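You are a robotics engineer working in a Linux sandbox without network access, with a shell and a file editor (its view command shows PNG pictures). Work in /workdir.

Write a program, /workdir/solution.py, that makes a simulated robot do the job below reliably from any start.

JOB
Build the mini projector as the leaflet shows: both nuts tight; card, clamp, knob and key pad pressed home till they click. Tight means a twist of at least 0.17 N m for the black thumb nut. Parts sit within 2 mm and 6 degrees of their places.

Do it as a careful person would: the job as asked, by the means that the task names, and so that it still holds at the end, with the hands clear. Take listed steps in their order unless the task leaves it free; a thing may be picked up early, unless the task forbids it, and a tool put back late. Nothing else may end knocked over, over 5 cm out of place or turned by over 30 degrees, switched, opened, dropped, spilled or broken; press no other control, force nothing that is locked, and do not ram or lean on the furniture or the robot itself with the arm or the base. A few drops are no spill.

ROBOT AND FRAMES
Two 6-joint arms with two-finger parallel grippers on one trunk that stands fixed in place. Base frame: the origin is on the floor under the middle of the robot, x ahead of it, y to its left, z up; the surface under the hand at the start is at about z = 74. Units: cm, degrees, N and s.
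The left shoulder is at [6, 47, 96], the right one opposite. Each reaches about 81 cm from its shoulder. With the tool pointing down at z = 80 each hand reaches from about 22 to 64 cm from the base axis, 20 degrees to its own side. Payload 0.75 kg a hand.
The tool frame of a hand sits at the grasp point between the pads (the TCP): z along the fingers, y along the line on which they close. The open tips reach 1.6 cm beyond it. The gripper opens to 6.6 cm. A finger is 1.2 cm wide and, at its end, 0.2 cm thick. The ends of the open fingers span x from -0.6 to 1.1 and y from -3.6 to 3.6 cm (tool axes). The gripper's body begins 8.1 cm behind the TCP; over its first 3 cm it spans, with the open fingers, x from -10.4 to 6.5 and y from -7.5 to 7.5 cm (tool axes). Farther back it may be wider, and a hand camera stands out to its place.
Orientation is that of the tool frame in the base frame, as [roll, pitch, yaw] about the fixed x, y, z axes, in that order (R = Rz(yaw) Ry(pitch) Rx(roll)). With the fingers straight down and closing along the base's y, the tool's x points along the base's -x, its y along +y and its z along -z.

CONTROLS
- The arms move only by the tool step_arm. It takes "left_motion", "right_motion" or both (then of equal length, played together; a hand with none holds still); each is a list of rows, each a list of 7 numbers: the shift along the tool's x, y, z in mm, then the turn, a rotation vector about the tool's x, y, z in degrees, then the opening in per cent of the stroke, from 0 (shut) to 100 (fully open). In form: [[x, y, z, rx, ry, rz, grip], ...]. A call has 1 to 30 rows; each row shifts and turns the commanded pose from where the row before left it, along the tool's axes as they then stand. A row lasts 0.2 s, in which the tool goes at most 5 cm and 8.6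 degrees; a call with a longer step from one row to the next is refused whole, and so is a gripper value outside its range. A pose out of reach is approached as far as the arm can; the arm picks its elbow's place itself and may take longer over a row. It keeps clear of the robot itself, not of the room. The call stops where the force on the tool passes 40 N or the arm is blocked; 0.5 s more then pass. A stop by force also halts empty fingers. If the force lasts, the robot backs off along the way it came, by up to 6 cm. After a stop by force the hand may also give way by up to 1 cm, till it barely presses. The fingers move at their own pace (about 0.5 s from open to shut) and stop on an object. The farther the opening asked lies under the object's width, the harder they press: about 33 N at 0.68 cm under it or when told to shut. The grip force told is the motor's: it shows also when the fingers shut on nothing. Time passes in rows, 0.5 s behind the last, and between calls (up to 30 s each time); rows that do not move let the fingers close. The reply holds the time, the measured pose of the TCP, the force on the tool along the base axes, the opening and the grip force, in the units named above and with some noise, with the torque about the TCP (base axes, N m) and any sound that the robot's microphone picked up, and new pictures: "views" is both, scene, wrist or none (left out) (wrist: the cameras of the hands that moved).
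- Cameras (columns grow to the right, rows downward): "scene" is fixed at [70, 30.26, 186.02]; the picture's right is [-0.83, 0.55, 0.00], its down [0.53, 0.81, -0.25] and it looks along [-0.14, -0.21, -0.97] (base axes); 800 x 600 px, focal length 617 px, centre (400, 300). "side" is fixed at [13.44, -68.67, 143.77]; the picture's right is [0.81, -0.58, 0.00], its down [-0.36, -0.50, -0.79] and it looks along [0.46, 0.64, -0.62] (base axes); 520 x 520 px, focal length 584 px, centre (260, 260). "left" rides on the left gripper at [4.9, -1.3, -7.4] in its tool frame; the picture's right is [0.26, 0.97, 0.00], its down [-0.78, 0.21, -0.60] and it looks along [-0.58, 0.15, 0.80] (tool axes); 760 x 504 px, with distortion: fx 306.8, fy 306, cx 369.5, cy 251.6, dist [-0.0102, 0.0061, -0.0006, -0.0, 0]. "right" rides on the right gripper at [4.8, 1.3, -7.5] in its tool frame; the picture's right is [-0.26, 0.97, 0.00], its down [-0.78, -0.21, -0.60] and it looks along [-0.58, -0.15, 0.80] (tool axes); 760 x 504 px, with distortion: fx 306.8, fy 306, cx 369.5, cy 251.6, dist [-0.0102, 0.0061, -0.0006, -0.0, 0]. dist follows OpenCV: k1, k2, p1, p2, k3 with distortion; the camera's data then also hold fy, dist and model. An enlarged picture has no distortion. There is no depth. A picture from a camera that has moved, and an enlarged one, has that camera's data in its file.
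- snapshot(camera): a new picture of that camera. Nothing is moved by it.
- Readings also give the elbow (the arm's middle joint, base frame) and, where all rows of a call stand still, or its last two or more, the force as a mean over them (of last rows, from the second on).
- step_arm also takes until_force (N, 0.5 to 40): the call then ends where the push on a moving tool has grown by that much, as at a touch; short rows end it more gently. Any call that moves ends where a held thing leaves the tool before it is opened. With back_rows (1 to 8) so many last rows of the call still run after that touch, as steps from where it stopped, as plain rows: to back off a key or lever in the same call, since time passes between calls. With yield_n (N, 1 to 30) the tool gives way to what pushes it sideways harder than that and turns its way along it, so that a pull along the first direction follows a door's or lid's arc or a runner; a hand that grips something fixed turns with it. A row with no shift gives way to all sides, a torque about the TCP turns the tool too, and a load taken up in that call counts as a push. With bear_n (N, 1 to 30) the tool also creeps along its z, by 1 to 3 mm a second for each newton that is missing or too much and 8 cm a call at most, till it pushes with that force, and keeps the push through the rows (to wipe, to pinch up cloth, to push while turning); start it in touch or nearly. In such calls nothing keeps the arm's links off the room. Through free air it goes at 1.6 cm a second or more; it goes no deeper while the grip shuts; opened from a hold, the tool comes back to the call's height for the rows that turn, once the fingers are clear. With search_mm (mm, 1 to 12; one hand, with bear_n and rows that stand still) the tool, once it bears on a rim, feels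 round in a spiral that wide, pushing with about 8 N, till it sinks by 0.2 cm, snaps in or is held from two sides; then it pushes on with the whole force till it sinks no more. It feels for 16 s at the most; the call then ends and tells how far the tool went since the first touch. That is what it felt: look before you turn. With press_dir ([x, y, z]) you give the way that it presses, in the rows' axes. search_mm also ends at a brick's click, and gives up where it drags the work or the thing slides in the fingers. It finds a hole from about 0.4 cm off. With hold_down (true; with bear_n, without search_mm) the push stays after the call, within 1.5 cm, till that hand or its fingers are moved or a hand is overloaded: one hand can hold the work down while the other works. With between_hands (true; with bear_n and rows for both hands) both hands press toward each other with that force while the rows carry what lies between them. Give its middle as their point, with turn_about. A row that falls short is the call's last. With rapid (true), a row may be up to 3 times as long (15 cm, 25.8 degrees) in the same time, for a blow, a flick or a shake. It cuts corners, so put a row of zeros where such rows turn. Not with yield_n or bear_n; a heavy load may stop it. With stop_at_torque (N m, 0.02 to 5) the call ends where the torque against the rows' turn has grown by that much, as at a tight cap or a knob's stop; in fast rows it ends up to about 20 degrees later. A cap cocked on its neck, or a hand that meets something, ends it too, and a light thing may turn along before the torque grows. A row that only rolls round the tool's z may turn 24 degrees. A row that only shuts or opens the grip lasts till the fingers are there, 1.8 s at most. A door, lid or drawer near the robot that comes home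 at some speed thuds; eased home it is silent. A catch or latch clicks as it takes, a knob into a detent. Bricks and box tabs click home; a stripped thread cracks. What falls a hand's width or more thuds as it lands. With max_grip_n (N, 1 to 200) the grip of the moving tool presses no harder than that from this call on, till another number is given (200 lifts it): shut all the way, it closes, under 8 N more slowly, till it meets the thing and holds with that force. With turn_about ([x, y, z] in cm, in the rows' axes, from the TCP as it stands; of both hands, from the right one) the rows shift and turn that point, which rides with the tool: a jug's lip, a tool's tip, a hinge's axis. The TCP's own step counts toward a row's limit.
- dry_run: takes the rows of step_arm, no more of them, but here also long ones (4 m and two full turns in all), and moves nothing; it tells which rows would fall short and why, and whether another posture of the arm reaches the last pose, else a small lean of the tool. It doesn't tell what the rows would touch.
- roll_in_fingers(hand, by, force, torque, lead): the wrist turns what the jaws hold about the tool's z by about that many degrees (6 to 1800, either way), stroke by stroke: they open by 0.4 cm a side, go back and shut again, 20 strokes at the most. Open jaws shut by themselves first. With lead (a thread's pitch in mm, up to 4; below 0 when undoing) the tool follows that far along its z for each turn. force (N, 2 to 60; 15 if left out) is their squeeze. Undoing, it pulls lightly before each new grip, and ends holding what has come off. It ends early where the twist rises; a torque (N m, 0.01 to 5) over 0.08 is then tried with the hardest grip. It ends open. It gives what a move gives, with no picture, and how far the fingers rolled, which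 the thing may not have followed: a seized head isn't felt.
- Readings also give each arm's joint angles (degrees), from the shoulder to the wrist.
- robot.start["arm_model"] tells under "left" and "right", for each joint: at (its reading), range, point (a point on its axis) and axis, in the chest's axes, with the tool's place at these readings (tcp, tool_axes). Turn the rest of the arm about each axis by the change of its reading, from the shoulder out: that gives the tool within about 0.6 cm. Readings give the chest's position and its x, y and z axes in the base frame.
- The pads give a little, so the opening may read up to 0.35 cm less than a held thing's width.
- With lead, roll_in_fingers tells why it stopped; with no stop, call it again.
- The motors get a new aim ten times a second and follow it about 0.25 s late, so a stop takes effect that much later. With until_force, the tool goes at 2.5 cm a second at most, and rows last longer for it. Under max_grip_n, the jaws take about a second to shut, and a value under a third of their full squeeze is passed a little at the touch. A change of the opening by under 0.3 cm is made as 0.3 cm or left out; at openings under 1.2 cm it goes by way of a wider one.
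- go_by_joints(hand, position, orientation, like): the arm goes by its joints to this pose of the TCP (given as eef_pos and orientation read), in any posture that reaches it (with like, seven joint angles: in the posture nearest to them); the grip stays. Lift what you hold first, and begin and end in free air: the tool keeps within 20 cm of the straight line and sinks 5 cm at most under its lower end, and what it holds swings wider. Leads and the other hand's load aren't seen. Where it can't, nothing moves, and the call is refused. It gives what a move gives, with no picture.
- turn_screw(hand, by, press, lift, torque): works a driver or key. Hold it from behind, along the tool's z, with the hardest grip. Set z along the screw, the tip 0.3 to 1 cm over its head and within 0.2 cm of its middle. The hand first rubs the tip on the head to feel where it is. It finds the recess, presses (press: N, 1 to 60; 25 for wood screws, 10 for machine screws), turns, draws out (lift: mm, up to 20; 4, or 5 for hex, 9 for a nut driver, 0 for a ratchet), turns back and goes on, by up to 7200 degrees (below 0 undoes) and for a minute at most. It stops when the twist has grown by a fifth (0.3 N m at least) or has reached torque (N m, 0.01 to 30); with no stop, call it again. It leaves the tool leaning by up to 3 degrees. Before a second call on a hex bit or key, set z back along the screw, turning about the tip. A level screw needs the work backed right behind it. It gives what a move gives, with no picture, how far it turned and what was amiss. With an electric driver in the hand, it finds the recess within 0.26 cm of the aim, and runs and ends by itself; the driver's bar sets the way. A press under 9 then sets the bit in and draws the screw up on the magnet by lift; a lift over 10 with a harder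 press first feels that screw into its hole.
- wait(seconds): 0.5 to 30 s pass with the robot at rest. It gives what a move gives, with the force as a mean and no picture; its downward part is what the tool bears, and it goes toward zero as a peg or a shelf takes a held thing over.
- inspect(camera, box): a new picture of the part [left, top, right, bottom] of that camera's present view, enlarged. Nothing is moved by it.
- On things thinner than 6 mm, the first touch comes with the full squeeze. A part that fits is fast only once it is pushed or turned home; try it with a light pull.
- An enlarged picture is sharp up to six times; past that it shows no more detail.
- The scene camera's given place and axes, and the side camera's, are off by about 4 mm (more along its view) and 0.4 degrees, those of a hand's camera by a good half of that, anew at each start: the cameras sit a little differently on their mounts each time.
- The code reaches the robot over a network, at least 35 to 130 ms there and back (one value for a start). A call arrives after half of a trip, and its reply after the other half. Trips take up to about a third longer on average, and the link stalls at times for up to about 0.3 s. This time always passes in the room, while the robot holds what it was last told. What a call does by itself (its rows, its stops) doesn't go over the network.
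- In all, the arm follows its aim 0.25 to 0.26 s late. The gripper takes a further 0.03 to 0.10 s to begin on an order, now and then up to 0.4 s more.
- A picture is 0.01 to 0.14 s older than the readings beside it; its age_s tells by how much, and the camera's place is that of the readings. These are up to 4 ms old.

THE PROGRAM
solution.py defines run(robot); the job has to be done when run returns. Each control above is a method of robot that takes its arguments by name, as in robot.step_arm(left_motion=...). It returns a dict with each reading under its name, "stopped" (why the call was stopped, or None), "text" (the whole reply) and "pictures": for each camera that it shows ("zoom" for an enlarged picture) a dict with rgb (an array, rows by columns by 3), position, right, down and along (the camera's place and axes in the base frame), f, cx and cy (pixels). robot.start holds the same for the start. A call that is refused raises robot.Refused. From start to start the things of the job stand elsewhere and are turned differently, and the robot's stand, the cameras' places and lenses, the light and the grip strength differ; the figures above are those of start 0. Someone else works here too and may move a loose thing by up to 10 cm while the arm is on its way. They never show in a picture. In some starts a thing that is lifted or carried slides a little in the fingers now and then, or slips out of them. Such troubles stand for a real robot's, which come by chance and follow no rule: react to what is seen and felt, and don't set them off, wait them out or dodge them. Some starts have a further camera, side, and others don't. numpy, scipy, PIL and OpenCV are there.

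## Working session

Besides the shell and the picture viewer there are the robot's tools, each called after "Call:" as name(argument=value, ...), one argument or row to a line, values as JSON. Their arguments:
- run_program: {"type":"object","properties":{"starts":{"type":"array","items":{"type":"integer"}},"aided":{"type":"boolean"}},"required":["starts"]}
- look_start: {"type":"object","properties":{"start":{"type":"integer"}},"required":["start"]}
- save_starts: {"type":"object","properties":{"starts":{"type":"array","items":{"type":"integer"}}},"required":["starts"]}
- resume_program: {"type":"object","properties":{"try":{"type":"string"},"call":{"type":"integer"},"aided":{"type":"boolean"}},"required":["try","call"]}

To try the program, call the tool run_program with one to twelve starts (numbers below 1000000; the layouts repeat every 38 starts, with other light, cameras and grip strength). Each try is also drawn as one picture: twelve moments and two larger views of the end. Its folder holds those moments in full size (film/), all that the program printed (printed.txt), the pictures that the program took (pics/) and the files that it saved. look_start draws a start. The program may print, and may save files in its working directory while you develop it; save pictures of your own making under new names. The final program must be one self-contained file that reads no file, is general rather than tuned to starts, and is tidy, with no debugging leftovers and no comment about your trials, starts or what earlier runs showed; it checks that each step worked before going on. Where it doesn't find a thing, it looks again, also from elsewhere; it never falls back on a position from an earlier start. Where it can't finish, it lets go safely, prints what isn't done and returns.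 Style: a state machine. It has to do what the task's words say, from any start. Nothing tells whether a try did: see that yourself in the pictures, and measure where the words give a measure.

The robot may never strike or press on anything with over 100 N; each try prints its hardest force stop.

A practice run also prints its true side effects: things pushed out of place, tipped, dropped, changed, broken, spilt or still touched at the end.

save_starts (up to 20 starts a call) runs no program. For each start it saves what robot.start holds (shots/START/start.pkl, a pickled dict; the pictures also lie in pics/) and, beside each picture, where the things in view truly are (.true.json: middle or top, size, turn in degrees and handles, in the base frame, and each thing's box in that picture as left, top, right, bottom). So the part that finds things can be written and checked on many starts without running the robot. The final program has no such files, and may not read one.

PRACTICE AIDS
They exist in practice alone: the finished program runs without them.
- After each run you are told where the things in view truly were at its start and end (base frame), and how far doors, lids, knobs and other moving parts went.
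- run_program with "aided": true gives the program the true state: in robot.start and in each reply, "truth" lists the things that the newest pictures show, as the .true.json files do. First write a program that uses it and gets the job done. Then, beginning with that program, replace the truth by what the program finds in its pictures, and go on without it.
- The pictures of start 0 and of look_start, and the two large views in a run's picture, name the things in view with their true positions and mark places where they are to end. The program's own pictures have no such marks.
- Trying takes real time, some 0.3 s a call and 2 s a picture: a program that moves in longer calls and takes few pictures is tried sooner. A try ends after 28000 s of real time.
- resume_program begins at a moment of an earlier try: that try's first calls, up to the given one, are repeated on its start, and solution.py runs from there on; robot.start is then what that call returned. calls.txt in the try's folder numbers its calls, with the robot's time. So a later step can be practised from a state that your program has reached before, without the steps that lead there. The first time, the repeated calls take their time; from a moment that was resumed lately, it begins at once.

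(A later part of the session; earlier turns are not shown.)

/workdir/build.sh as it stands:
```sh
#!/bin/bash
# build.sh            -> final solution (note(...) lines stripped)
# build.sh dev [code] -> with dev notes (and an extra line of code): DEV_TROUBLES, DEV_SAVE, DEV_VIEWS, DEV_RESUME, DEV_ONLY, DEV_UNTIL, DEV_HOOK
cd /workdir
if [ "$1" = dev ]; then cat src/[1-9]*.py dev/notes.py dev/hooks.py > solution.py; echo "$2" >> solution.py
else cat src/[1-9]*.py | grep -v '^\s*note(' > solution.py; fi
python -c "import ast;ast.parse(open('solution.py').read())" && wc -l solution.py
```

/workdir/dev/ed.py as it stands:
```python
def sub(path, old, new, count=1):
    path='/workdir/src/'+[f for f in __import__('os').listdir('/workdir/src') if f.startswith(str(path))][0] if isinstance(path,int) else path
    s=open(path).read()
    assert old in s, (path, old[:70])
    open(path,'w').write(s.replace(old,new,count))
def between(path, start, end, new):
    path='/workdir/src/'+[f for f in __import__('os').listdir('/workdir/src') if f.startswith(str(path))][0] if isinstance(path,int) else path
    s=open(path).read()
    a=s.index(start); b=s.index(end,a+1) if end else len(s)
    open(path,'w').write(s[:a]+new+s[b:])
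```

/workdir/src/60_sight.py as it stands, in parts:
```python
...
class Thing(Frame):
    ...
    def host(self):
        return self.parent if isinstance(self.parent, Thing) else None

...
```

```bash
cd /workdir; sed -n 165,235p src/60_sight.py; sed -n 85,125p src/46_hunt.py
```

```text
        if found.merit > least:
            self.absorb(view.camera, thing, thing.shape, found)
        return found.merit > least

    def turned_round(self, view, thing):
        """Whether a thing on the table fits the view better after a quarter or half turn."""
        others, prior, poses = self.occluders(view, thing), spread(0.25, 0.05, 0.5, 3), [thing.pose]
        for angle in (180,) if thing.kind.large else (90, 180, 270):
            pose = shift(*thing.centre) @ turn(2, angle) @ shift(*-thing.centre) @ thing.pose
            if not any(thing.kind.alike(pose @ guise, other, 0.1) for other in poses for guise in thing.kind.guises):
                poses.append(pose)
        fits = [fit(view, thing.shape, pose, prior, others) for pose in poses] if len(poses) > 1 else [Fit(thing.pose)]
        best = max(fits, key=lambda found: found.merit)
        note("turns", thing.name, np.array([found.merit for found in fits]))
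        if best.merit > fits[0].merit + 0.03:
            self.enter(thing, view.camera, best)
        return best.merit > fits[0].merit + 0.03

    def sits(self, view, thing, seat):
        """How well a view shows a thing in its seat (not at all if the bare seat shows), and the best fit that is free to leave it."""
        others, riders = self.occluders(view, thing), self.load(thing)
        doubt = 1.5 * self.doubt(view.camera, thing.host, thing.host.shape)
        lever = adjoint(shift(*thing.host.centre - apply(seat, thing.shape.centre)))
        foot = adjoint(shift(*-apply(seat, thing.shape.centre)) @ seat)
        play = spread(0.04, 0.03, 0.8, 0.8) + foot @ spread(0, 0, 0 if thing.kind.large else 1.5, 0) @ foot.T
        snug, loose = (fit(view, thing.shape, seat, lever @ doubt @ lever.T + free, others, riders) for free in (play, spread(0.3, 0.5, 8, 8)))
        bare = see_through(view, thing.shape, snug.pose, (thing.host.shape, thing.host.pose), others)
        note("verify", thing, view, snug, loose, offset(thing.shape, seat, loose.pose), bare)
        return snug.merit * (bare < 0.45), loose

    def audit(self):
        """Checks with the scene camera that no cloth shows where a thing should be. Returns the things that have moved."""
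        view, moved = self.view("scene"), []
        cloth = np.linalg.norm(view.departure[..., 1:], axis=2) < 0.12
        hidden = silhouette(view, [item for arm in self.arms.values() for item in arm.hand_items() + arm.link_items()], 3)
        for thing in self.things:
            if thing.found and not thing.parent and thing.name != "leaflet":
                body = cv2.erode(silhouette(view, [(thing.shape, thing.pose)]).astype(np.uint8), np.ones((5, 5), np.uint8)) > 0
                shown = cloth[body & ~hidden]
                if len(shown) > 0.5 * body.sum() and shown.sum() > 8 + (thing.sheen + 0.06) * len(shown):
                    note("audit", thing, shown.sum(), len(shown))
                    before = thing.pose
                    if not self.measure(self.view("scene", thing.centre, thing.shape.radius + 2), thing, WIDE):
                        self.forget(thing)
                    if thing.found and gap(before, thing.pose)[0] < 0.8:
                        thing.sheen = min(shown.mean(), 0.6)
                    else:
                        moved.append(thing)
        return moved

    def measure_fingers(self, view, arm):
        """The fingers in the hand's own picture show how its camera is mounted."""
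        shape = jaws(round(arm.opening, 2))
        prior = 1.5 * self.doubt(view.camera, arm.tool, shape) + spread(0.02, 0.02, 0.1, 0.1)
        found = fit(view, shape, arm.pose, prior)
        note("fingers", arm, view, found)
        if found.merit > 0.4:
            self.absorb(view.camera, arm.tool, shape, found)

    # -- finding missing things

    def free_pixels(self, view):
        """Where the view shows the table, or its strip in the ledge's shade, with nothing known before it."""
        corners = np.vstack([self.table, self.table[self.table[:, 0] < LEDGE_FRONT + 3.5] - (3.5, 0)])
        slab = Shape([Solid([(x, y, z) for x, y in corners for z in (TABLE, TABLE + 0.1)], CLOTH, True)], 20)
        grid = pixel_grid((0, 0), view.size // 4 + 1) * 4
        places = view.on_plane(grid.reshape(-1, 2), TABLE)
        sides = slab.planes[np.abs(slab.planes[:, 2]) < 0.5]
        on_table = ((places @ sides[:, :3].T + sides[:, 3]).max(1) < -1).reshape(grid.shape[:2])
        on_table = np.kron(on_table, np.ones((4, 4), bool))[:view.size[1], :view.size[0]]
        margin = int(0.35 * view.scale_at(view.on_plane(view.size / 2, TABLE)) + 0.5)
        pose = raised(pose, 0.35, ray)
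    return pose


def novelty(view, shape, pose, others):
    """The share of a shape's edges in the picture that the other things would not show without it."""
    edges = Outline(view, shape, pose, others, 300)
    if len(edges.uv) < 8:
        return 0.0
    shown = edges.weight * edge_matches(edges, 2.0)[1].max(1)
    across = (1.0 + 0.07 * edges.scale[:, None]) * edges.normal
    owner, face, _, _ = cast(view, others, np.vstack([edges.uv - across, edges.uv + across]))
    return shown @ np.equal(*(10000 * owner + face).reshape(2, -1)) / (shown.sum() + 1e-6)


def see_through(view, shape, pose, host, others):
    """How clearly the picture shows those edges of a (shape, pose) host that a shape at this pose would hide."""
    centre = apply(inv(host[1]) @ pose, shape.centre)
    edges = Outline(view, *host, others, 500, only=lambda points: np.linalg.norm(points - centre, axis=1) < shape.radius + 3)
    if len(edges.uv) < 8:
        return 0.0
    across = (1.5 + 0.1 * edges.scale[:, None]) * edges.normal
    owner = cast(view, [(shape, pose)] + others, np.vstack([edges.uv - across, edges.uv + across]))[0]
    hidden = edges.weight * (owner == 0).reshape(2, -1).all(0)
    return hidden @ edge_matches(edges, 2.5)[1].max(1) / (hidden.sum() + 3)


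def rating(view, shape, found, others):
    """How far a fit can be believed: by its own edges and colours, by nothing odd showing just round it,
    and by its neither floating nor sinking into anything."""
    room = clearance(shape, found.pose, others + [TABLE_TOP], 2.0)
    width = int(0.12 * view.scale_at(apply(found.pose, shape.centre))) + 1
    rows, columns = np.nonzero(silhouette(view, [(shape, found.pose)], 4 * width) & ~silhouette(view, [(shape, found.pose)], width))
    rows, columns = np.array([rows, columns])[:, thin(len(rows), 500)]
    bare = cast(view, others, np.c_[columns, rows].astype(float))[0] < 0
    spill = (bare & (np.linalg.norm(view.departure[rows, columns, 1:], axis=1) > 0.19)).sum() / max(1, bare.sum(), 0.4 * len(bare))
    colours, own = likeness(view, shape, found.pose, others), min(1.0, 0.15 + 2 * novelty(view, shape, found.pose, others))
    apart = np.interp(spill, (0, 0.15, 0.3, 0.6), (1, 0.7, 0.7, 0.2))
    return found.merit * own * apart * (0.6 + 0.4 * colours) / math.hypot(1, max(0.0, abs(room) - 0.25) / 0.5)
```

```bash
cd /workdir; sed -n 1,330p src/80_job.py
```

```text
# ---------------------------------------------------------------- the job, as a state machine

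IN_HAND = np.diag(np.square([0.12, 0.04, 0.12, 1.2 * DEG, 2.5 * DEG, 1.2 * DEG]))
SET_FREE, NUDGED = spread(0.12, 0.12, 2, 2), spread(0.07, 0.003, 0.02, 0.4)
ELBOW_ROOM = Shape([box(13, 10, (0, 7), GREY, True)], 5)
ROCKING = ((2.5, 0.12), (4.5, 0.22), (7.0, 0.32))
CATCH = {None: 0.0, "click": 0.2, "screw": 0.55}
STROKE, TIGHT = 160.0, 0.17
CHASSIS_WEIGHT, SHOULDER_LIMIT = 6.0, 16.2
VIEWPOINTS = ((-50, 20, 0.3), (50, 20, 0.3), (0, 24, 0.85), (120, 24, 0.85), (-120, 24, 0.85), (-70, 24, 0.85), (70, 24, 0.85), (0, 30, 0.3))
MOST_TROUBLES = 40


class Job:
    """Each state is a method that returns the next one."""

    def __init__(self, robot):
        self.robot, self.world = robot, World(robot)
        self.planner, self.arms = Planner(self.world), self.world.arms
        self.chassis, self.bench = self.world.named("chassis"), None
        self.steps, self.troubles, self.fumbles = list(LEAFLET_STEPS), 0, 0
        self.arm = self.thing = self.leg = self.step = self.host = self.turned = None

    def run(self):
        state = self.survey
        while state:
            note("state", self, state.__name__)
            try:
                state = state()
            except (Trouble, self.robot.Refused) as trouble:
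                print("%s: %s" % (state.__name__, trouble))
                self.troubles += 1
                state = self.recover if self.troubles < MOST_TROUBLES + 5 else None
        print("not done: " + ", ".join(step.name for step in self.steps) if self.steps else "the projector is built")

    @property
    def holding(self):
        return self.thing is not None and self.thing.held

    @property
    def seating(self):
        return bool(self.step and self.leg and self.leg.final)

    @property
    def clicked(self):
        return self.seating and self.step.finish == "click" and self.arm.heard.rfind("snap") > self.arm.heard.rfind("pop")

    # -- moving about

    def carried(self, arm):
        return [thing for thing in self.world.things if thing.parent is arm.tool]

    def travel(self, arm, pose):
        """Goes by the joints between two high poses, drawing the hand in and up as far as it takes to pass everything."""
        if arm.adrift:
            arm.jump(arm.pose)
        start, end = inverse(arm.hand, arm.pose), inverse(arm.hand, pose)
        if np.isnan([start, end]).any():
            raise Trouble("a pose is out of reach")
        load = self.carried(arm)
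        parts = [(shape, inv(arm.pose) @ T) for shape, T in arm.hand_items()] + [(thing.shape, thing.local) for thing in load]
        obstacles, tucked = self.world.obstacles(*load), np.array([0, -5, 92, 0, 93, 0])

        def pose_at(t, tuck):
            q = start + t * (end - start)
            return forward(arm.hand, q + tuck * math.sin(math.pi * t) ** 0.7 * (tucked - q) * (0, 1, 1, 1, 1, 0))

        best = (-np.inf, 0)
        for tuck in (0, 0.15, 0.35, 0.65, 1):
            poses = [pose_at(t, tuck) for t in np.linspace(0, 1, 21)]
            distance, angle = np.sum([gap(*pair) for pair in zip(poses, poses[1:])], axis=0)
            tests = np.linspace(0, 1, 3 + int(distance / 2 + angle / 20))[1:-1]
            room = min(clearance(shape, pose_at(t, tuck) @ T, obstacles, 0.8) for t in tests for shape, T in parts)
            best = max(best, (room, -tuck, max(distance / 3.5, angle / 7)))
            if room >= 0.8 or distance < 3:
                break
        count = 1 + int(1.3 * best[2])
        eased = np.linspace(0, 1, count + 1)[1:]
        arm.glide([pose_at(min(1.0, 0.35 * t + 0.65 * t * t * (3 - 2 * t)), -best[1]) for t in eased] + [pose])

    def corners(self, arm):
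        return np.vstack([apply(arm.pose, HAND_CORNERS)] + [apply(thing.pose, thing.shape.vertices) for thing in self.carried(arm)])

    def headroom(self, arm):
        """How far the hand, with what it holds, has to rise before it can travel."""
        return TRAVEL_HEIGHT - self.corners(arm)[:, 2].min()

    def rise(self, arm):
        """Brings the hand out from under the ledge and up to where it can travel, drawing it in if it is at full stretch."""
        headroom, (x, _, z) = self.headroom(arm), self.corners(arm).T
        if headroom > 0.5:
            out = shift((LEDGE_FRONT + LEDGE_GUARD - x[z < LEDGE_TOP]).max(initial=0)) @ arm.pose
            first, tops = raised(out, min(1.8, headroom)), [drawn_in(arm.hand, raised(out, headroom), distance) for distance in range(9)]
            top = next((top for top in tops if np.isfinite(strain(arm.hand, top))), first)
            arm.glide(line(arm.pose, first, 0.8) + line(first, top))

    def park(self, arm):
        if not arm.parked:
            pose = tool_down(14, -72 * MIRROR[arm.hand], 106, -70 * MIRROR[arm.hand])
            if arm.aim is None:
                arm.jump(pose)
            else:
                self.rise(arm)
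                self.travel(arm, pose)
            arm.parked = True

    def take_over(self, hand):
        """Makes this hand the working one; the other gets out of its way."""
        for arm in self.arms.values():
            if arm.hand != hand:
                self.park(arm)
        self.arm = self.arms[hand]
        self.rise(self.arm)

    def viewpoint(self, arm, point, distance, swing, slope):
        """A pose from which the hand's camera sees a place past the ledge, or None. The line of sight has this slope
        to the fingers, and is turned by swing from facing away from the shoulder."""
        bearing = math.atan2(*(point - SHOULDER[arm.hand])[1::-1]) / DEG
        for lean, back in ((0, 0), (15, 0), (30, 0), (0, 15), (0, 30), (0, 45)):
            pose = turn(1, back) @ turn(2, bearing) @ turn(1, -lean) @ turn(2, swing) @ turn(1, 180)
            sight = pose[:3, :3] @ unit([-slope, 0, 1])
            pose[:3, 3] = point - distance * sight - pose[:3, :3] @ arm.mount[:3, 3]
            if (point[0] + (LEDGE_TOP - point[2]) * sight[0] / sight[2] > LEDGE_FRONT + 3 and strain(arm.hand, pose) < 2.5
                    and all(clearance(shape, pose, self.world.obstacles(), 2.5) > 2 for shape in (PALM, jaws(FULL_OPENING)))):
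                return pose
        return None

    def peer(self, arm, point, distance, swing, slope=0.3):
        """Brings a hand's camera to see a place; False if it cannot get there."""
        pose = self.viewpoint(arm, point, distance, swing, slope)
        if pose is not None:
            if not self.carried(arm):
                arm.grip = FULL_OPENING
            self.travel(arm, pose)
        return pose is not None

    def look(self, thing, slacks, least=0.27):
        """Measures a thing, after the thing it sits in. Returns the picture, and which of them is not there."""
        view = self.world.view(self.arm.hand, thing.centre, thing.shape.radius + 2)
        host_seen = not thing.host or self.world.measure(view, thing.host, slacks)
        if thing.host and host_seen and self.world.measure(view, thing, SNUG, 0.22) or self.world.measure(view, thing, slacks, least):
            return view, None
        return view, thing if host_seen else thing.host

    def audit(self):
        moved = self.world.audit()
        if moved:
            raise Trouble("the %s has been moved" % moved[0].name)

    # -- finding things

    def calibrate(self):
        """A hand looks at a large thing from several sides, which shows the errors of its joints and camera."""
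        arm = self.arm
        large = [t for t in self.world.things if t.known and t.kind.large and t.name != "leaflet" and not t.parent]
        target = min(large, key=lambda t: np.linalg.norm(t.centre - SHOULDER[arm.hand]) - 15 * (t is self.chassis), default=None)
        for swing, distance in ((-70, 27), (0, 29), (70, 24)) if target else ():
            if self.peer(arm, target.centre, distance, swing):
                view = self.world.view(arm.hand)
                self.world.measure_fingers(view, arm)
                for thing in sorted(large, key=lambda t: t is not target):
                    if view.inside(view.project(thing.centre), 40) and np.linalg.norm(thing.centre - target.centre) < 30:
                        self.world.measure(view, thing, WIDE, 0.35)
        arm.calibrated = True
        return self.choose

    def survey(self):
        """Both arms stand aside and the scene camera looks the table over."""
        for arm in self.arms.values():
            self.park(arm)
        self.seek("scene")
        for thing in self.world.things:
            thing.sought = False
        return self.sweep if self.needed() else self.choose

    def seek(self, eye):
        self.world.discover(eye)
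        for thing in self.needed():
            if thing.lost and not thing.found:
                self.world.rummage(eye, thing)

    def needed(self):
        """The things still to be worked with whose place is not known."""
        names = {step.name for step in self.steps} | {self.chassis.name}
        return [thing for thing in self.world.things if (thing.name in names or thing.sought) and not thing.known and not thing.seated]

    def sweep(self):
        """The hands look for what the scene camera could not see."""
        for x, y in ((21, 14), (21, -14), (21, 38), (21, -36), (49, 25), (49, -25), (66, 18), (66, -18), (64, 50), (62, -42)):
            self.take_over("left" if y > 0 else "right")
            if not self.arm.calibrated:
                self.calibrate()
            if self.peer(self.arm, np.array([x, y, TABLE]), 32, math.copysign(min(70, 4 * (55 - abs(y))), y) * (x < 30)):
                self.seek(self.arm.hand)
            if not self.needed():
                return self.choose
        self.world.phantoms = []
        for thing in self.needed():
            if not thing.found:
                self.world.forget(thing)
        raise Trouble("cannot find the " + ", ".join(thing.name for thing in self.needed()))

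    def examine(self):
        """Looks at a part from close by and from several sides, till one of the ways in which it may lie stands out."""
        thing, looks, rivals = self.thing, [], [(1.0, Fit(self.thing.pose, spread(0.2, 0.2, 4, 5)))]
        self.take_over(min(HANDS, key=lambda hand: np.linalg.norm(thing.centre - SHOULDER[hand])))
        if not self.arm.calibrated:
            return self.calibrate
        for swing, distance, slope in VIEWPOINTS:
            unclear = len(looks) < 2 or len(looks) < 5 and len(rivals) > 1 and rivals[1][0] > 0.76 * rivals[0][0]
            if unclear and self.peer(self.arm, thing.centre, distance + 6 * thing.kind.large, swing, slope):
                look = self.world.glimpse(self.close_view(), thing)
                if in_sight(*look, thing.shape, thing.pose):
                    looks.append(look)
                    rivals = self.world.reconsider(looks, thing, rivals)
        if not rivals or thing.lost and not looks:
            self.lose(thing)
        thing.doubtful = False
        return self.choose

    def lose(self, thing):
        """Gives up the place where a thing was believed to be, and looks round it."""
        self.world.phantoms += [] if thing.kind.large else [(thing.name, thing.centre[:2])]
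        self.world.forget(thing)
        self.world.discover(self.arm.hand)
        raise Trouble("the %s is not where it was" % thing.name)

    # -- deciding

    def choose(self):
        """Picks the next errand: clearing the bench, setting the chassis there, or the leaflet's next step."""
        if not self.steps or self.troubles >= MOST_TROUBLES:
            return self.let_go if self.holding else self.finish
        if self.needed():
            return self.survey
        if self.turned is not None:
            self.take_over(self.leg.hand)
            return self.screw
        doubtful = [thing for thing in self.world.things if thing.doubtful and thing.known]
        if doubtful and not self.holding:
            self.thing, self.leg = doubtful[0], None
            return self.examine
        legs = self.carry_on() if self.holding else self.prepare() or self.next_step()
        if not legs:
            if self.holding:
                return self.let_go
            self.thing.doubtful, self.leg = True, None
            raise Trouble("no way to take the " + self.thing.name)
        self.leg = legs[0]
        note("plan", self, legs)
        self.take_over(self.leg.hand)
        self.arm.heard = ""
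        return self.carry if self.holding else self.approach if self.arm.calibrated else self.calibrate

    def prepare(self):
        """The legs of the next carry that sets up the work place, if there is one."""
        self.step = self.host = None
        if len(self.steps) < len(LEAFLET_STEPS):
            return []
        if self.bench is None:
            self.bench = self.planner.bench(self.chassis)
        hits = self.planner.in_the_way(self.bench[None])
        moving = gap(self.chassis.pose, self.bench)[0] > 3 or gap(self.chassis.pose, self.bench)[1] > 12
        self.world.reserved = [(ELBOW_ROOM, self.bench)]
        for self.thing, hit in zip(self.planner.loose_parts(), hits[:, 0]):
            if self.thing.moves < 2 and (hit and moving or self.planner.shut_in(self.thing, self.chassis, self.bench)):
                legs = self.planner.aside(self.thing)[1]
                if legs:
                    return legs
        self.thing, self.world.reserved = self.chassis, []
        if moving and not hits.any() and self.chassis.moves < 2:
            return self.planner.to_table(self.chassis, self.bench[None], np.zeros(1))[1]
        return []

    def next_step(self):
        self.step, self.world.reserved = self.steps[0], []
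        self.host = self.world.named(self.step.host)
        (_, legs), self.thing = min(((self.planner.to_seat(thing, self.step, self.host), thing) for thing in self.world.things
                                     if thing.name == self.step.name and not thing.seated), key=lambda plan: plan[0][0])
        return legs or self.make_room(self.thing)

    def make_room(self, wanted):
        """The legs that take away a loose part that keeps the hand from the wanted one, if there is one."""
        for thing, place in self.planner.blockers(wanted):
            self.world.reserved = [(ELBOW_ROOM, shift(*place))]
            legs = self.planner.aside(thing)[1]
            if legs:
                self.thing, self.step = thing, None
                return legs
        return []

    def carry_on(self):
        """The legs for a thing that is already in the hand: on to its goal, or else down on the table."""
        legs = []
        if self.step and self.fumbles < 2:
            legs = self.planner.to_seat(self.thing, self.step, self.host)[1]
        elif self.thing is self.chassis:
            legs = self.planner.to_table(self.chassis, self.bench[None], np.zeros(1))[1]
        if not legs and self.fumbles < 4:
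            self.step, legs = None, self.planner.aside(self.thing)[1]
        return legs

    # -- taking

    def approach(self):
        """Goes to where the camera sees the part from close by, and checks that the plan still holds."""
        arm, thing, grip = self.arm, self.thing, self.leg.grip
        arm.grip = min(FULL_OPENING, grip.span + 0.1 + self.leg.spare)
        pose = thing.pose @ grip.pose @ shift(z=-7.5)
        pose = raised(pose, max(0.0, TRAVEL_HEIGHT - apply(pose, HAND_CORNERS)[:, 2].min()))
        if strain(arm.hand, pose) > 20 or clearance(PALM, pose, self.world.obstacles()) < 0.8:
            pose = raised(thing.pose @ grip.pose, lift_for(thing.shape, thing.pose))
        self.travel(arm, pose)
        before = thing.pose
        view, gone = self.look(thing, WIDE)
        if gone:
            self.lose(gone)
        self.audit()
        distance, angle = gap(before, thing.pose)
        flipped = not thing.parent and self.world.turned_round(view, thing)
        return self.choose if flipped or distance > 2 or angle > 10 else self.grasp

    def grasp(self):
        """Looks once more from just above the part, sinks round it and shuts the fingers."""
        arm, thing, grip = self.arm, self.thing, self.leg.grip
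        pose = thing.pose @ grip.pose
        up = way_out(pose)
        clear = ((apply(thing.pose, thing.shape.vertices) - apply(pose, PINCH)) @ up).max()
```

```bash
cd /workdir; sed -n 330,718p src/80_job.py
```

```text
        clear = ((apply(thing.pose, thing.shape.vertices) - apply(pose, PINCH)) @ up).max()
        gate = raised(pose, clear, up)
        above = raised(gate, max(2 * RUN_IN, min(lift_for(thing.shape, thing.pose) - clear, arm.pose[2, 3] - gate[2, 3])), up)
        arm.line_up(gate, line(arm.pose, above) * (gap(arm.pose, above)[0] > 1.5) + line(above, raised(gate, 2 * RUN_IN, up)), up=up)
        if self.look(thing, NARROW, 0.21)[1] or gap(pose, thing.pose @ grip.pose)[0] > 0.6:
            raise Trouble("the %s has moved" % thing.name)
        pose = thing.pose @ grip.pose
        arm.creep(raised(pose, clear, up), 0.4, 0.5)
        arm.creep(raised(pose, clear, up), -clear, 0.3, until_force=15)
        for _ in range(3):
            if np.linalg.norm(arm.miss(pose)[:2]) > 0.25 or not -0.12 < arm.miss(pose)[2] < 0.25:
                arm.settle(pose)
        if np.linalg.norm(arm.miss(pose)) > 0.45:
            raise Trouble("the fingers do not get down to the " + thing.name)
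        arm.set_grip(grip.width - 0.9, max_grip_n=200)
        note("grip", self)
        if not max(grip.width - 0.45, 0.15) < arm.opening < grip.span + 0.25:
            raise Trouble("the fingers did not close on the " + thing.name)
        turned = np.clip((grip.span - arm.opening - 0.1) / (grip.span - grip.width), 0, 1) if grip.span > grip.width else 1.0
        thing.attach(arm.tool, arm.pose @ squared(inv(arm.pose) @ thing.pose, grip, turned), IN_HAND * (9 if grip.span > grip.width else 1))
        thing.grip, thing.least, self.fumbles = grip, 1.0, 0
        return self.lift

    def lift(self):
        """Lifts the part. Where the chassis is too far out for the shoulder, it is first slid in."""
        arm, thing = self.arm, self.thing
        excess = arm.shoulder_torque(CHASSIS_WEIGHT) - SHOULDER_LIMIT
        if thing is self.chassis and excess > 0:
            arm.glide(line(arm.pose, drawn_in(arm.hand, raised(arm.pose, 0.3), 1.0 + 5 * excess), 0.6))
        self.rise(arm)
        if self.leg.grip.span > self.leg.grip.width or thing.kind.large:
            self.check_hold(self.world.view(arm.hand, thing.centre, thing.shape.radius + 2))
        return self.carry

    def fingers_full(self):
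        return self.arm.opening > max(self.thing.grip.width - 0.55, 0.12)

    def check_hold(self, view, lead=1.18):
        if not self.fingers_full():
            raise Trouble("the %s has left the fingers" % self.thing.name)
        if not self.world.measure(view, self.thing, NARROW + ((0.8, 30),), 0.16, lead):
            raise Trouble("the %s does not show in the fingers" % self.thing.name)

    # -- placing

    def goal(self):
        """The tool pose that would put the held part in its place."""
        goal = self.leg.goal
        if self.seating:
            goal = min((self.host.pose @ self.step.seat @ twin for twin in self.thing.kind.twins), key=lambda T: gap(T, goal)[1])
        return goal @ inv(self.thing.local)

    def close_view(self):
        return self.world.view(self.arm.hand, self.thing.centre, 12 if self.thing.kind.large else 6.5)

    def sight(self, host_in_view=True, lead=1.18):
        """One picture for both the held part and the place it goes to."""
        view = self.close_view()
        self.check_hold(view, lead)
        if self.seating and host_in_view:
            self.sight_work(view)

    def sight_work(self, view):
        if not self.world.measure(view, self.chassis, NARROW):
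            self.world.forget(self.chassis)
            raise Trouble("the %s is not where it was" % self.chassis.name)
        if self.host is not self.chassis:
            self.world.measure(view, self.host, SNUG)

    def shown(self, pose):
        """How many of the chassis's edges the camera would see, from this tool pose, past the hand and its load."""
        arm, world, motion = self.arm, self.world, pose @ inv(self.arm.pose)
        view = View(self.robot.start["pictures"][arm.hand], types.SimpleNamespace(pose=pose @ arm.mount))
        others = [(shape, motion @ T) for shape, T in arm.hand_items() + [(self.thing.shape, self.thing.pose)]]
        others += world.obstacles(self.thing, self.chassis) + [(t.shape, t.pose) for t in world.riders(self.chassis)]
        return len(Outline(view, self.chassis.shape, self.chassis.pose, others, 400).uv)

    def beside(self, pose):
        """A pose near this one from which a large part in the hand does not hide the chassis."""
        thing, obstacles = self.thing, self.world.obstacles(self.thing)

        def cost(T):
            way = [blend(T, pose, share) for share in (0, 0.3, 0.6)]
            room = min(clearance(shape, B @ local, obstacles, 2) for B in way for shape, local in ((thing.shape, thing.local), (PALM, np.eye(4))))
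            return strain(self.arm.hand, T) + gap(T, pose)[0] / 5 + 600 / (10 + self.shown(T)) + 100 * (room < 1.2)

        return min([pose] + [shift(distance * math.cos(bearing), distance * math.sin(bearing), rise) @ pose
                             for bearing in np.arange(0, 360, 30) * DEG for distance in (13, 18) for rise in (1, 6)], key=cost)

    def carry(self):
        """Brings the part over its goal. If it has slid in the fingers, the plan is made anew."""
        arm, thing = self.arm, self.thing
        pose = raised(self.goal(), lift_for(thing.shape, self.leg.goal))
        blinds = self.seating and thing.kind.large
        self.travel(arm, self.beside(pose) if blinds else pose)
        self.sight(not blinds or self.shown(arm.pose) > 30)
        if blinds or not self.seating:
            self.audit()
        distance, angle = gap(inv(squared(thing.local, thing.grip)), self.leg.grip.pose)
        if (distance > 0.45 or angle > 8) and self.fumbles < 3:
            self.fumbles += 0.5
            return self.choose
        if blinds:
            arm.glide(line(arm.pose, raised(self.goal(), lift_for(thing.shape, self.leg.goal))))
        return self.insert if self.seating else self.set_down

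    def height(self):
        """How far the held part's foot is above its place."""
        return -self.arm.miss(self.goal(), self.thing.local[:3, 3])[2]

    def way_down(self, gate):
        """Poses that bring the held part squarely over a gate and down toward it."""
        arm = self.arm
        above = raised(gate, max(arm.pose[2, 3] - gate[2, 3], 2 * RUN_IN))
        return line(arm.pose, above) + line(above, raised(gate, 2 * RUN_IN))

    def set_down(self):
        arm, goal = self.arm, self.goal()
        arm.line_up(goal, self.way_down(goal), 0.0)
        arm.creep(goal, 0.3, 0.5)
        arm.creep(goal, -0.3)
        return self.release

    def insert(self):
        """Lowers the part into its seat. If it cannot be rocked in, it is lifted and aimed anew."""
        arm, depth, large = self.arm, self.step.depth, self.thing.kind.large
        for attempt in range(4):
            mouth = 5.6 if large and not attempt else depth
            gate = raised(self.goal(), mouth)
            arm.line_up(gate, self.way_down(gate), 0.5 if large else 1.0)
            self.sight(not large, 1.18 if attempt % 2 else 1.45)
            gate = raised(self.goal(), mouth)
            for height, gain in ((2.2, 0.5), (1.2, 0.4), (0.75, 0.5), (0.35, 0.4), (-0.5, 0.0)):
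                if height + depth - mouth < arm.height - 0.3:
                    arm.creep(gate, height + depth - mouth, gain)
            note("descend", self, self.height(), depth, arm.miss(self.goal(), self.thing.local[:3, 3]))
            if self.height() < depth - 0.35 and self.step.finish != "screw":
                arm.creep(gate, -mouth - (0.25 if self.step.finish or large else 0.1))
            if self.work_in():
                return self.press if self.step.finish == "click" else self.release
        raise Trouble("the %s does not enter its seat" % self.thing.name)

    def rock_down(self, levels):
        """Rocks the part toward the bottom of its guides, more firmly while it sticks."""
        arm, catch, levels = self.arm, CATCH[self.step.finish], list(levels)
        for _ in range(3 * len(levels)):
            if not levels or self.clicked or self.height() < max(catch + 0.12, 0.22):
                break
            before, (force, size) = self.height(), levels[0]
            arm.rock(raised(self.goal(), max(catch, before - 0.3)), force, size if before > self.step.depth - 0.4 else min(size, 0.15))
            note("rock", self, len(ROCKING) - len(levels), before)
            if self.height() > before - 0.15:
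                levels.pop(0)

    def work_in(self):
        """True once the part is well inside its guides. A picture tells whether it has only slid up in the fingers."""
        self.rock_down(ROCKING)
        if not self.clicked:
            before, height = self.thing.local, self.height()
            self.world.measure(self.close_view(), self.thing, NARROW, lead=1.6)
            if gap(before, self.thing.local)[1] > 9:
                raise Trouble("the %s has turned in the fingers" % self.thing.name)
            if self.height() > height + 0.12:
                self.rock_down(ROCKING[:2])
        return self.clicked or self.height() < self.step.depth - (0.2 if self.step.finish else 0.4)

    def press(self):
        """Pushes the part home through the grip, harder and harder until it clicks."""
        arm = self.arm
        pose = raised(arm.pose, -max(0.0, min(self.height(), 0.25)))
        for force in (10, 15, 20):
            note("press", self, force, self.height())
            if self.clicked:
                break
            arm.send([arm.leaning(pose, force)] * 2)
        note("press", self, 0, self.height())
        return self.release

    def release(self):
        arm, thing = self.arm, self.thing
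        if self.seating:
            arm.send([arm.leaning(arm.pose, 0)])
            thing.attach(self.host, thing.pose, SET_FREE)
            self.chassis.loosen(NUDGED)
        else:
            held_at = thing.pose
            self.world.lay(thing, held_at)
            thing.fade(0.0, spread(0.4, 0.02, 0.1, 3))
            thing.moves += 1
            thing.doubtful = self.fumbles >= 1 or gap(held_at, thing.pose)[1] > 8 or thing.kind.rest_near(held_at)[0] >= thing.kind.usual
        if self.seating and self.step.finish == "screw":
            self.turned = 0.0
            return self.screw
        self.withdraw(self.leg.grip.span + (0.5 if self.seating else 1.0))
        if self.seating and self.step.finish == "click" and not self.clicked:
            return self.push_home
        return self.verify if self.seating else self.choose

    def withdraw(self, opening):
        """Opens the fingers and draws them off, going on past the stop that tells of the thing leaving them."""
        arm = self.arm
        arm.set_grip(opening)
        top = raised(arm.pose, max(5.0, self.headroom(arm)), way_out(arm.pose))
        try:
            arm.glide(line(arm.pose, top, 1.5))
        except Trouble:
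            arm.glide(line(arm.pose, top, 1.5))

    def round_nut(self):
        """The tool pose with the fingers round the nut on its stud, and the wrist at the start of a stroke."""
        pose = shift(*apply(self.host.pose, self.step.seat[:3, 3])) @ turn(0, 180) @ shift(z=-TIP - 0.55)
        return pose @ turn(2, -STROKE - MIRROR[self.arm.hand] * self.arm.angles(pose)[5]) @ shift(-0.1)

    def return_to_nut(self):
        """Comes back from above, once the nut shows on its stud."""
        arm, thing = self.arm, self.thing
        self.travel(arm, raised(self.round_nut(), 7))
        gone = self.look(thing, WIDE)[1]
        if gone:
            self.world.forget(gone)
        if gone is thing or not gone and np.linalg.norm((thing.local - self.step.seat)[:2, 3]) > 0.35:
            self.turned = None
        if gone or self.turned is None:
            raise Trouble("the nut does not show on its stud")
        arm.glide(line(arm.pose, self.round_nut(), 1.0))

    def regrip(self):
        """Opens the fingers, winds the wrist back, looks where the stud is now and takes the nut anew."""
        arm = self.arm
        arm.set_grip(3.8)
        if arm.miss(self.round_nut())[2] < -2:
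            self.return_to_nut()
        else:
            arm.play(arm.roll_rows(-STROKE - arm.roll, 24))
        before = self.round_nut()
        self.chassis.loosen(NUDGED * 9)
        self.sight_work(self.close_view())
        pose = self.round_nut()
        if gap(before, pose)[0] > 0.8:
            return False
        arm.glide([pose] * 2)
        for slack in (0.13, 0.14, 0.17, 0.2, 0.24, 0.28, 0.32):
            if np.linalg.norm(arm.miss(pose)) > slack:
                arm.settle(pose)
        arm.set_grip(0)
        return self.leg.grip.width - 0.45 < arm.opening < self.leg.grip.width + 0.25

    def screw(self):
        """Runs the nut down stroke by stroke till the twist stops the wrist, then makes sure of that twist."""
        arm, limit = self.arm, TIGHT + 0.05
        for _ in range(14):
            if not self.regrip():
                break
            stopped = arm.play(arm.roll_rows(2 * STROKE, 24 if self.turned < 1400 else 11), stop_at_torque=limit)
            self.turned += arm.roll + STROKE
            note("stroke", self, self.turned, stopped)
            if not self.fingers_full() or stopped and "torque" not in stopped:
                break
            for _ in range(4 if stopped or arm.twist > TIGHT else 0):
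                arm.play(arm.roll_rows(2.5, 1.25) + arm.rows_to([arm.aim] * 2))
                note("stroke", self, self.turned, "")
                if arm.twist > limit + 0.03:
                    self.withdraw(3.8)
                    return self.verify
            if stopped and self.turned > 1800:
                limit = max(TIGHT, limit - 0.02)
        self.world.forget(self.chassis)
        self.withdraw(3.8)
        raise Trouble("the nut is not tight yet")

    def push_home(self):
        """Presses on the part's top with the shut fingertips until it clicks."""
        arm, thing = self.arm, self.thing
        for _ in range(2):
            if self.look(thing, NARROW)[1] or gap(thing.local, self.seat())[0] > 1.2:
                break
            top = apply(thing.pose, (0, 0, thing.shape.high[2]))
            bearing = math.atan2(*(top - SHOULDER[arm.hand])[1::-1]) / DEG
            pose = min((shift(*top) @ turn(2, bearing) @ turn(1, -lean) @ turn(2, heading(thing.pose) + half - bearing) @ turn(1, 180)
                        @ shift(-TIP_MIDDLE, 0, -TIP) for lean in (0, 10, 20) for half in (0, 180)), key=lambda T: strain(arm.hand, T))
            arm.grip = 0.0
            self.travel(arm, raised(pose, 5))
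            arm.line_up(pose, self.way_down(pose))
            arm.creep(pose, 0.4, 0.5)
            arm.creep(pose, -0.2)
            for force in (14, 20, 25, 29, 33, 37, 41):
                stopped = arm.play(arm.rows_to([arm.leaning(pose, force)] * 2))
                note("press", self, force, -arm.miss(pose)[2])
                if stopped or self.clicked:
                    break
            arm.send([arm.leaning(arm.pose, 0)])
            arm.glide(line(arm.pose, raised(pose, 5), 1.5))
            arm.set_grip(3.0)
            if self.clicked:
                break
        return self.verify

    def seat(self):
        """The part's place in its host's frame, turned as the part is."""
        return min((self.step.seat @ twin for twin in self.thing.kind.twins), key=lambda T: gap(T, self.thing.local)[1])

    def shows_seated(self):
        """Looks at the seat, from other sides too if a picture does not tell. Two pictures that agree on another
        pose, or one that is very clear about it, put the part there."""
        thing, seat, merits, strays = self.thing, self.seat(), [], []
        for swing in (None, 60, -60, 0):
            if swing is None or self.peer(self.arm, apply(self.host.pose @ seat, thing.shape.centre), 22, swing):
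                view = self.close_view()
                self.world.measure(view, self.chassis, SNUG if thing.kind.large else NARROW)
                snug, loose = self.world.sits(view, thing, self.host.pose @ seat)
                if snug > max(0.25, loose.merit - 0.07) and not strays or (self.turned or 0) > 1400:
                    return True
                merits.append((snug, loose.merit))
                stray = inv(self.host.pose) @ loose.pose
                sunk = apply(stray, thing.shape.centre)[2] < apply(seat, thing.shape.centre)[2] - 0.12
                if loose.merit > max(0.27, snug + 0.04) and not sunk and not thing.kind.alike(stray, seat, 0.17):
                    if any(thing.kind.alike(stray, other, 0.2) for _, other in strays):
                        break
                    strays.append((loose.merit, stray))
                elif snug > max(0.25, 0.6 * loose.merit):
                    return True
        else:
            snug, loose = np.mean(merits, 0)
            if snug > max(0.22, 0.62 * loose):
                return True
        if strays:
            thing.attach(self.host, self.host.pose @ max(strays, key=lambda pair: pair[0])[1], spread(0.2, 0.2, 3, 3))
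        else:
            self.world.forget(thing)
        return False

    def verify(self):
        """A step is done when the part has clicked or, if it has no catch, shows in its seat."""
        thing, seat = self.thing, self.seat()
        if not self.clicked and not self.shows_seated():
            raise Trouble("the %s does not sit in its place" % thing.name)
        if self.step.finish == "click" and not self.clicked:
            raise Trouble("the %s has not clicked" % thing.name)
        thing.attach(self.host, self.host.pose @ seat, spread(0.025, 0.01, 0.2, 0.3))
        thing.seated, self.turned, self.arm.heard = True, None, ""
        note("seated", self)
        if self.steps.pop(0).name == "cover":
            self.world.close_up(self.chassis)
        return self.choose

    # -- when something went wrong

    def recover(self):
        """Gets the hand clear. What it still holds, it keeps."""
        arm, thing = self.arm, self.thing
        if arm is None:
            return self.choose
        arm.set_grip(arm.grip)
        if self.clicked:
            return self.release
        if self.holding and not self.fingers_full():
            self.world.forget(thing)
        if self.carried(arm):
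            self.fumbles += 1
        else:
            arm.set_grip(max(arm.grip, arm.opening + 0.6), max_grip_n=200)
        if self.leg and thing:
            thing.shunned.append((self.leg.hand, self.leg.grip.pose))
        self.rise(arm)
        return self.choose

    def let_go(self):
        """Lowers what is held till it touches a free part of the table, and opens the fingers."""
        thing = self.thing
        self.take_over(thing.parent.parent.hand)
        arm = self.arm
        spots = np.array([(x, y) for x in range(24, 60, 3) for y in range(-36, 46, 3)], float)
        poses = np.array([shift(*spot - thing.centre[:2]) @ arm.pose for spot in spots])
        room = np.minimum(self.world.room(spots, thing) - thing.shape.radius, 4)
        self.travel(arm, poses[np.argmax(room - strain(arm.hand, poses))])
        low = raised(arm.pose, self.headroom(arm) - (TRAVEL_HEIGHT - TABLE) - 0.3)
        arm.play(arm.rows_to(arm.aims_along([arm.angles(pose) for pose in line(arm.pose, low, 1.0)])), until_force=12)
        self.world.forget(thing)
        arm.set_grip(arm.opening + 1.0)
        self.rise(arm)
        return self.choose

    def finish(self):
        for arm in self.arms.values():
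            self.park(arm)


def run(robot):
    Job(robot).run()
```

```bash
cd /workdir; grep -n "LEAFLET_STEPS" -A 22 src/30_parts.py | head -60; grep -n "def close_up" -A 16 src/60_sight.py
```

```text
306:LEAFLET_STEPS = (
307-    step("board", -2.9, -3.5, 1.3, 0.8),
308-    step("speaker", 1.3, -3.5, FLOOR, 0.7),
309-    step("card", -0.4, 1.1, 0.19, 0.72, "click", host="board"),
310-    step("funnel", -4.74, 2.4, FLOOR, 0.7),
311-    step("lamp", -7.7, 2.4, FLOOR, 1.0),
312-    step("orange plate", -1.0, 2.4, FLOOR, 1.6),
313-    step("white plate", -2.4, 2.4, FLOOR, 1.6),
314-    step("white plate", 1.8, 2.4, FLOOR, 1.6),
315-    step("blue plate", 0.4, 2.4, FLOOR, 1.6),
316-    step("fan", -6.6, -3.3, FLOOR, 1.2),
317-    step("mirror", 5.8, 2.4, FLOOR, 1.6, yaw=45),
318-    step("lens", *LENS_SEAT, 0.8),
319-    step("clamp", 5.8, -2.1, FLOOR, 0.9, "click"),
320-    step("cover", 0, 0, RIM, 1.2),
321-    step("nut", *POSTS[0], RIM + LID, 1.0, "screw", host="projector"),
322-    step("nut", *POSTS[1], RIM + LID, 1.0, "screw", host="projector"),
323-    step("keypad", -3.0, 3.9, RIM + LID, 0.5, "click", host="projector"),
324-    step("knob", 5.8, -3.4, RIM + LID, 0.9, "click", host="projector"),
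325-)
82:    def close_up(self, chassis):
83-        """Once the cover is on, the chassis and all that it holds count as one thing."""
84-        self.things = [thing for thing in self.things if not thing.rides_on(chassis)]
85-        chassis.become("projector")
86-
87-    def obstacles(self, *without):
88-        left_out = [thing for frame in without for thing in [frame] + self.riders(frame)]
89-        return [(PLATFORM, np.eye(4))] + [(t.shape, t.pose) for t in self.things if t.known and t not in left_out]
90-
91-    def occluders(self, view, *without):
92-        items = self.obstacles(*without)
93-        for arm in self.arms.values():
94-            items += arm.hand_items() + ([] if arm.camera is view.camera else arm.link_items())
95-        return items
96-
97-    def room(self, points, *without):
98-        """How far places on the table (... x 2) are from every thing and from the table's edge."""
```

```bash
cd /workdir/dev; export OMP_NUM_THREADS=1 OPENBLAS_NUM_THREADS=1; python - <<'E'
from ed import *
sub(60,'''        return snug.merit * (bare < 0.45), loose''','''        return snug.merit * (bare < 0.45 or thing.host.name == "projector"), loose''')
sub(60,'''(not at all if the bare seat shows)''','''(not at all if its pocket shows empty)''')
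E
cd ..; ./build.sh dev "DEV_TROUBLES=14; DEV_SAVE=1; DEV_VIEWS=1"; cat dev/short.py; df -h /workdir | tail -1; du -sh runs
```

```text
3043 solution.py
# one line per start: troubles, clicks, nut twist, end
import sys,re,glob
run=sys.argv[1]
for f in sorted(glob.glob('/workdir/runs/%s_start*/log.txt'%run),key=lambda f:int(re.findall(r'start(\d+)',f)[0])):
    s=re.findall(r'start(\d+)',f)[0]
    if len(sys.argv)>2 and s not in sys.argv[2:]: continue
    L=open(f).read().split('\n'); c=0; out=[]; strokes=[]; last=None; cur=''; st=''
    for l in L:
        m=re.match(r'([A-Z_]+) t=(\d+) cpu=(\d+) c(\d+)',l)
        if m:
            c=int(m.group(4)); t=m.group(2); cpu=m.group(3); st=m.group(1)
            if st=='VERIFY' and last: strokes.append(last); last=None
            if st=='PUSH_HOME': out.append('push:'+cur)
            if st=='SWEEP': out.append('SWEEP')
            continue
        if l.startswith('   plan'): cur=l.split()[1]
        if re.match(r'[a-z_]+: ',l): out.append('c%d '%c+re.sub(r'stopped in row.*?: |the |; the commanded.*','',l.strip())[:70])
        m=re.match(r'   stroke ([\d.-]+) twist ([\d.-]+)',l)
        if m: last='%.0f/%s'%(float(m.group(1)),m.group(2))
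        if 'thud' in l or 'pop' in l or 'crack' in l: out.append('c%d '%c+re.findall(r'heard: [a-z, ]*',l)[0])
        if 'ROCK1' in l or 'ROCK2' in l: out.append(l.split()[0]+':'+cur)
        if 'SEATED' in l and 'OFF' in l and 'card' not in l and 'nut' not in l: out.append(l.strip())
    o=[]
    for x in out:
        if o and o[-1][0]==x: o[-1][1]+=1
        else: o.append([x,1])
    print(s,'t%s cpu%s'%(t,cpu),'snaps',sum('snap' in l for l in L if 'TEXT' in l),'nuts',strokes,'|',[l for l in L if l][-1][:60],'|','; '.join(a+('*%d'%n if n>1 else '') for a,n in o))
/dev/vda        252G   24G   58G  29% /
20G	runs
```

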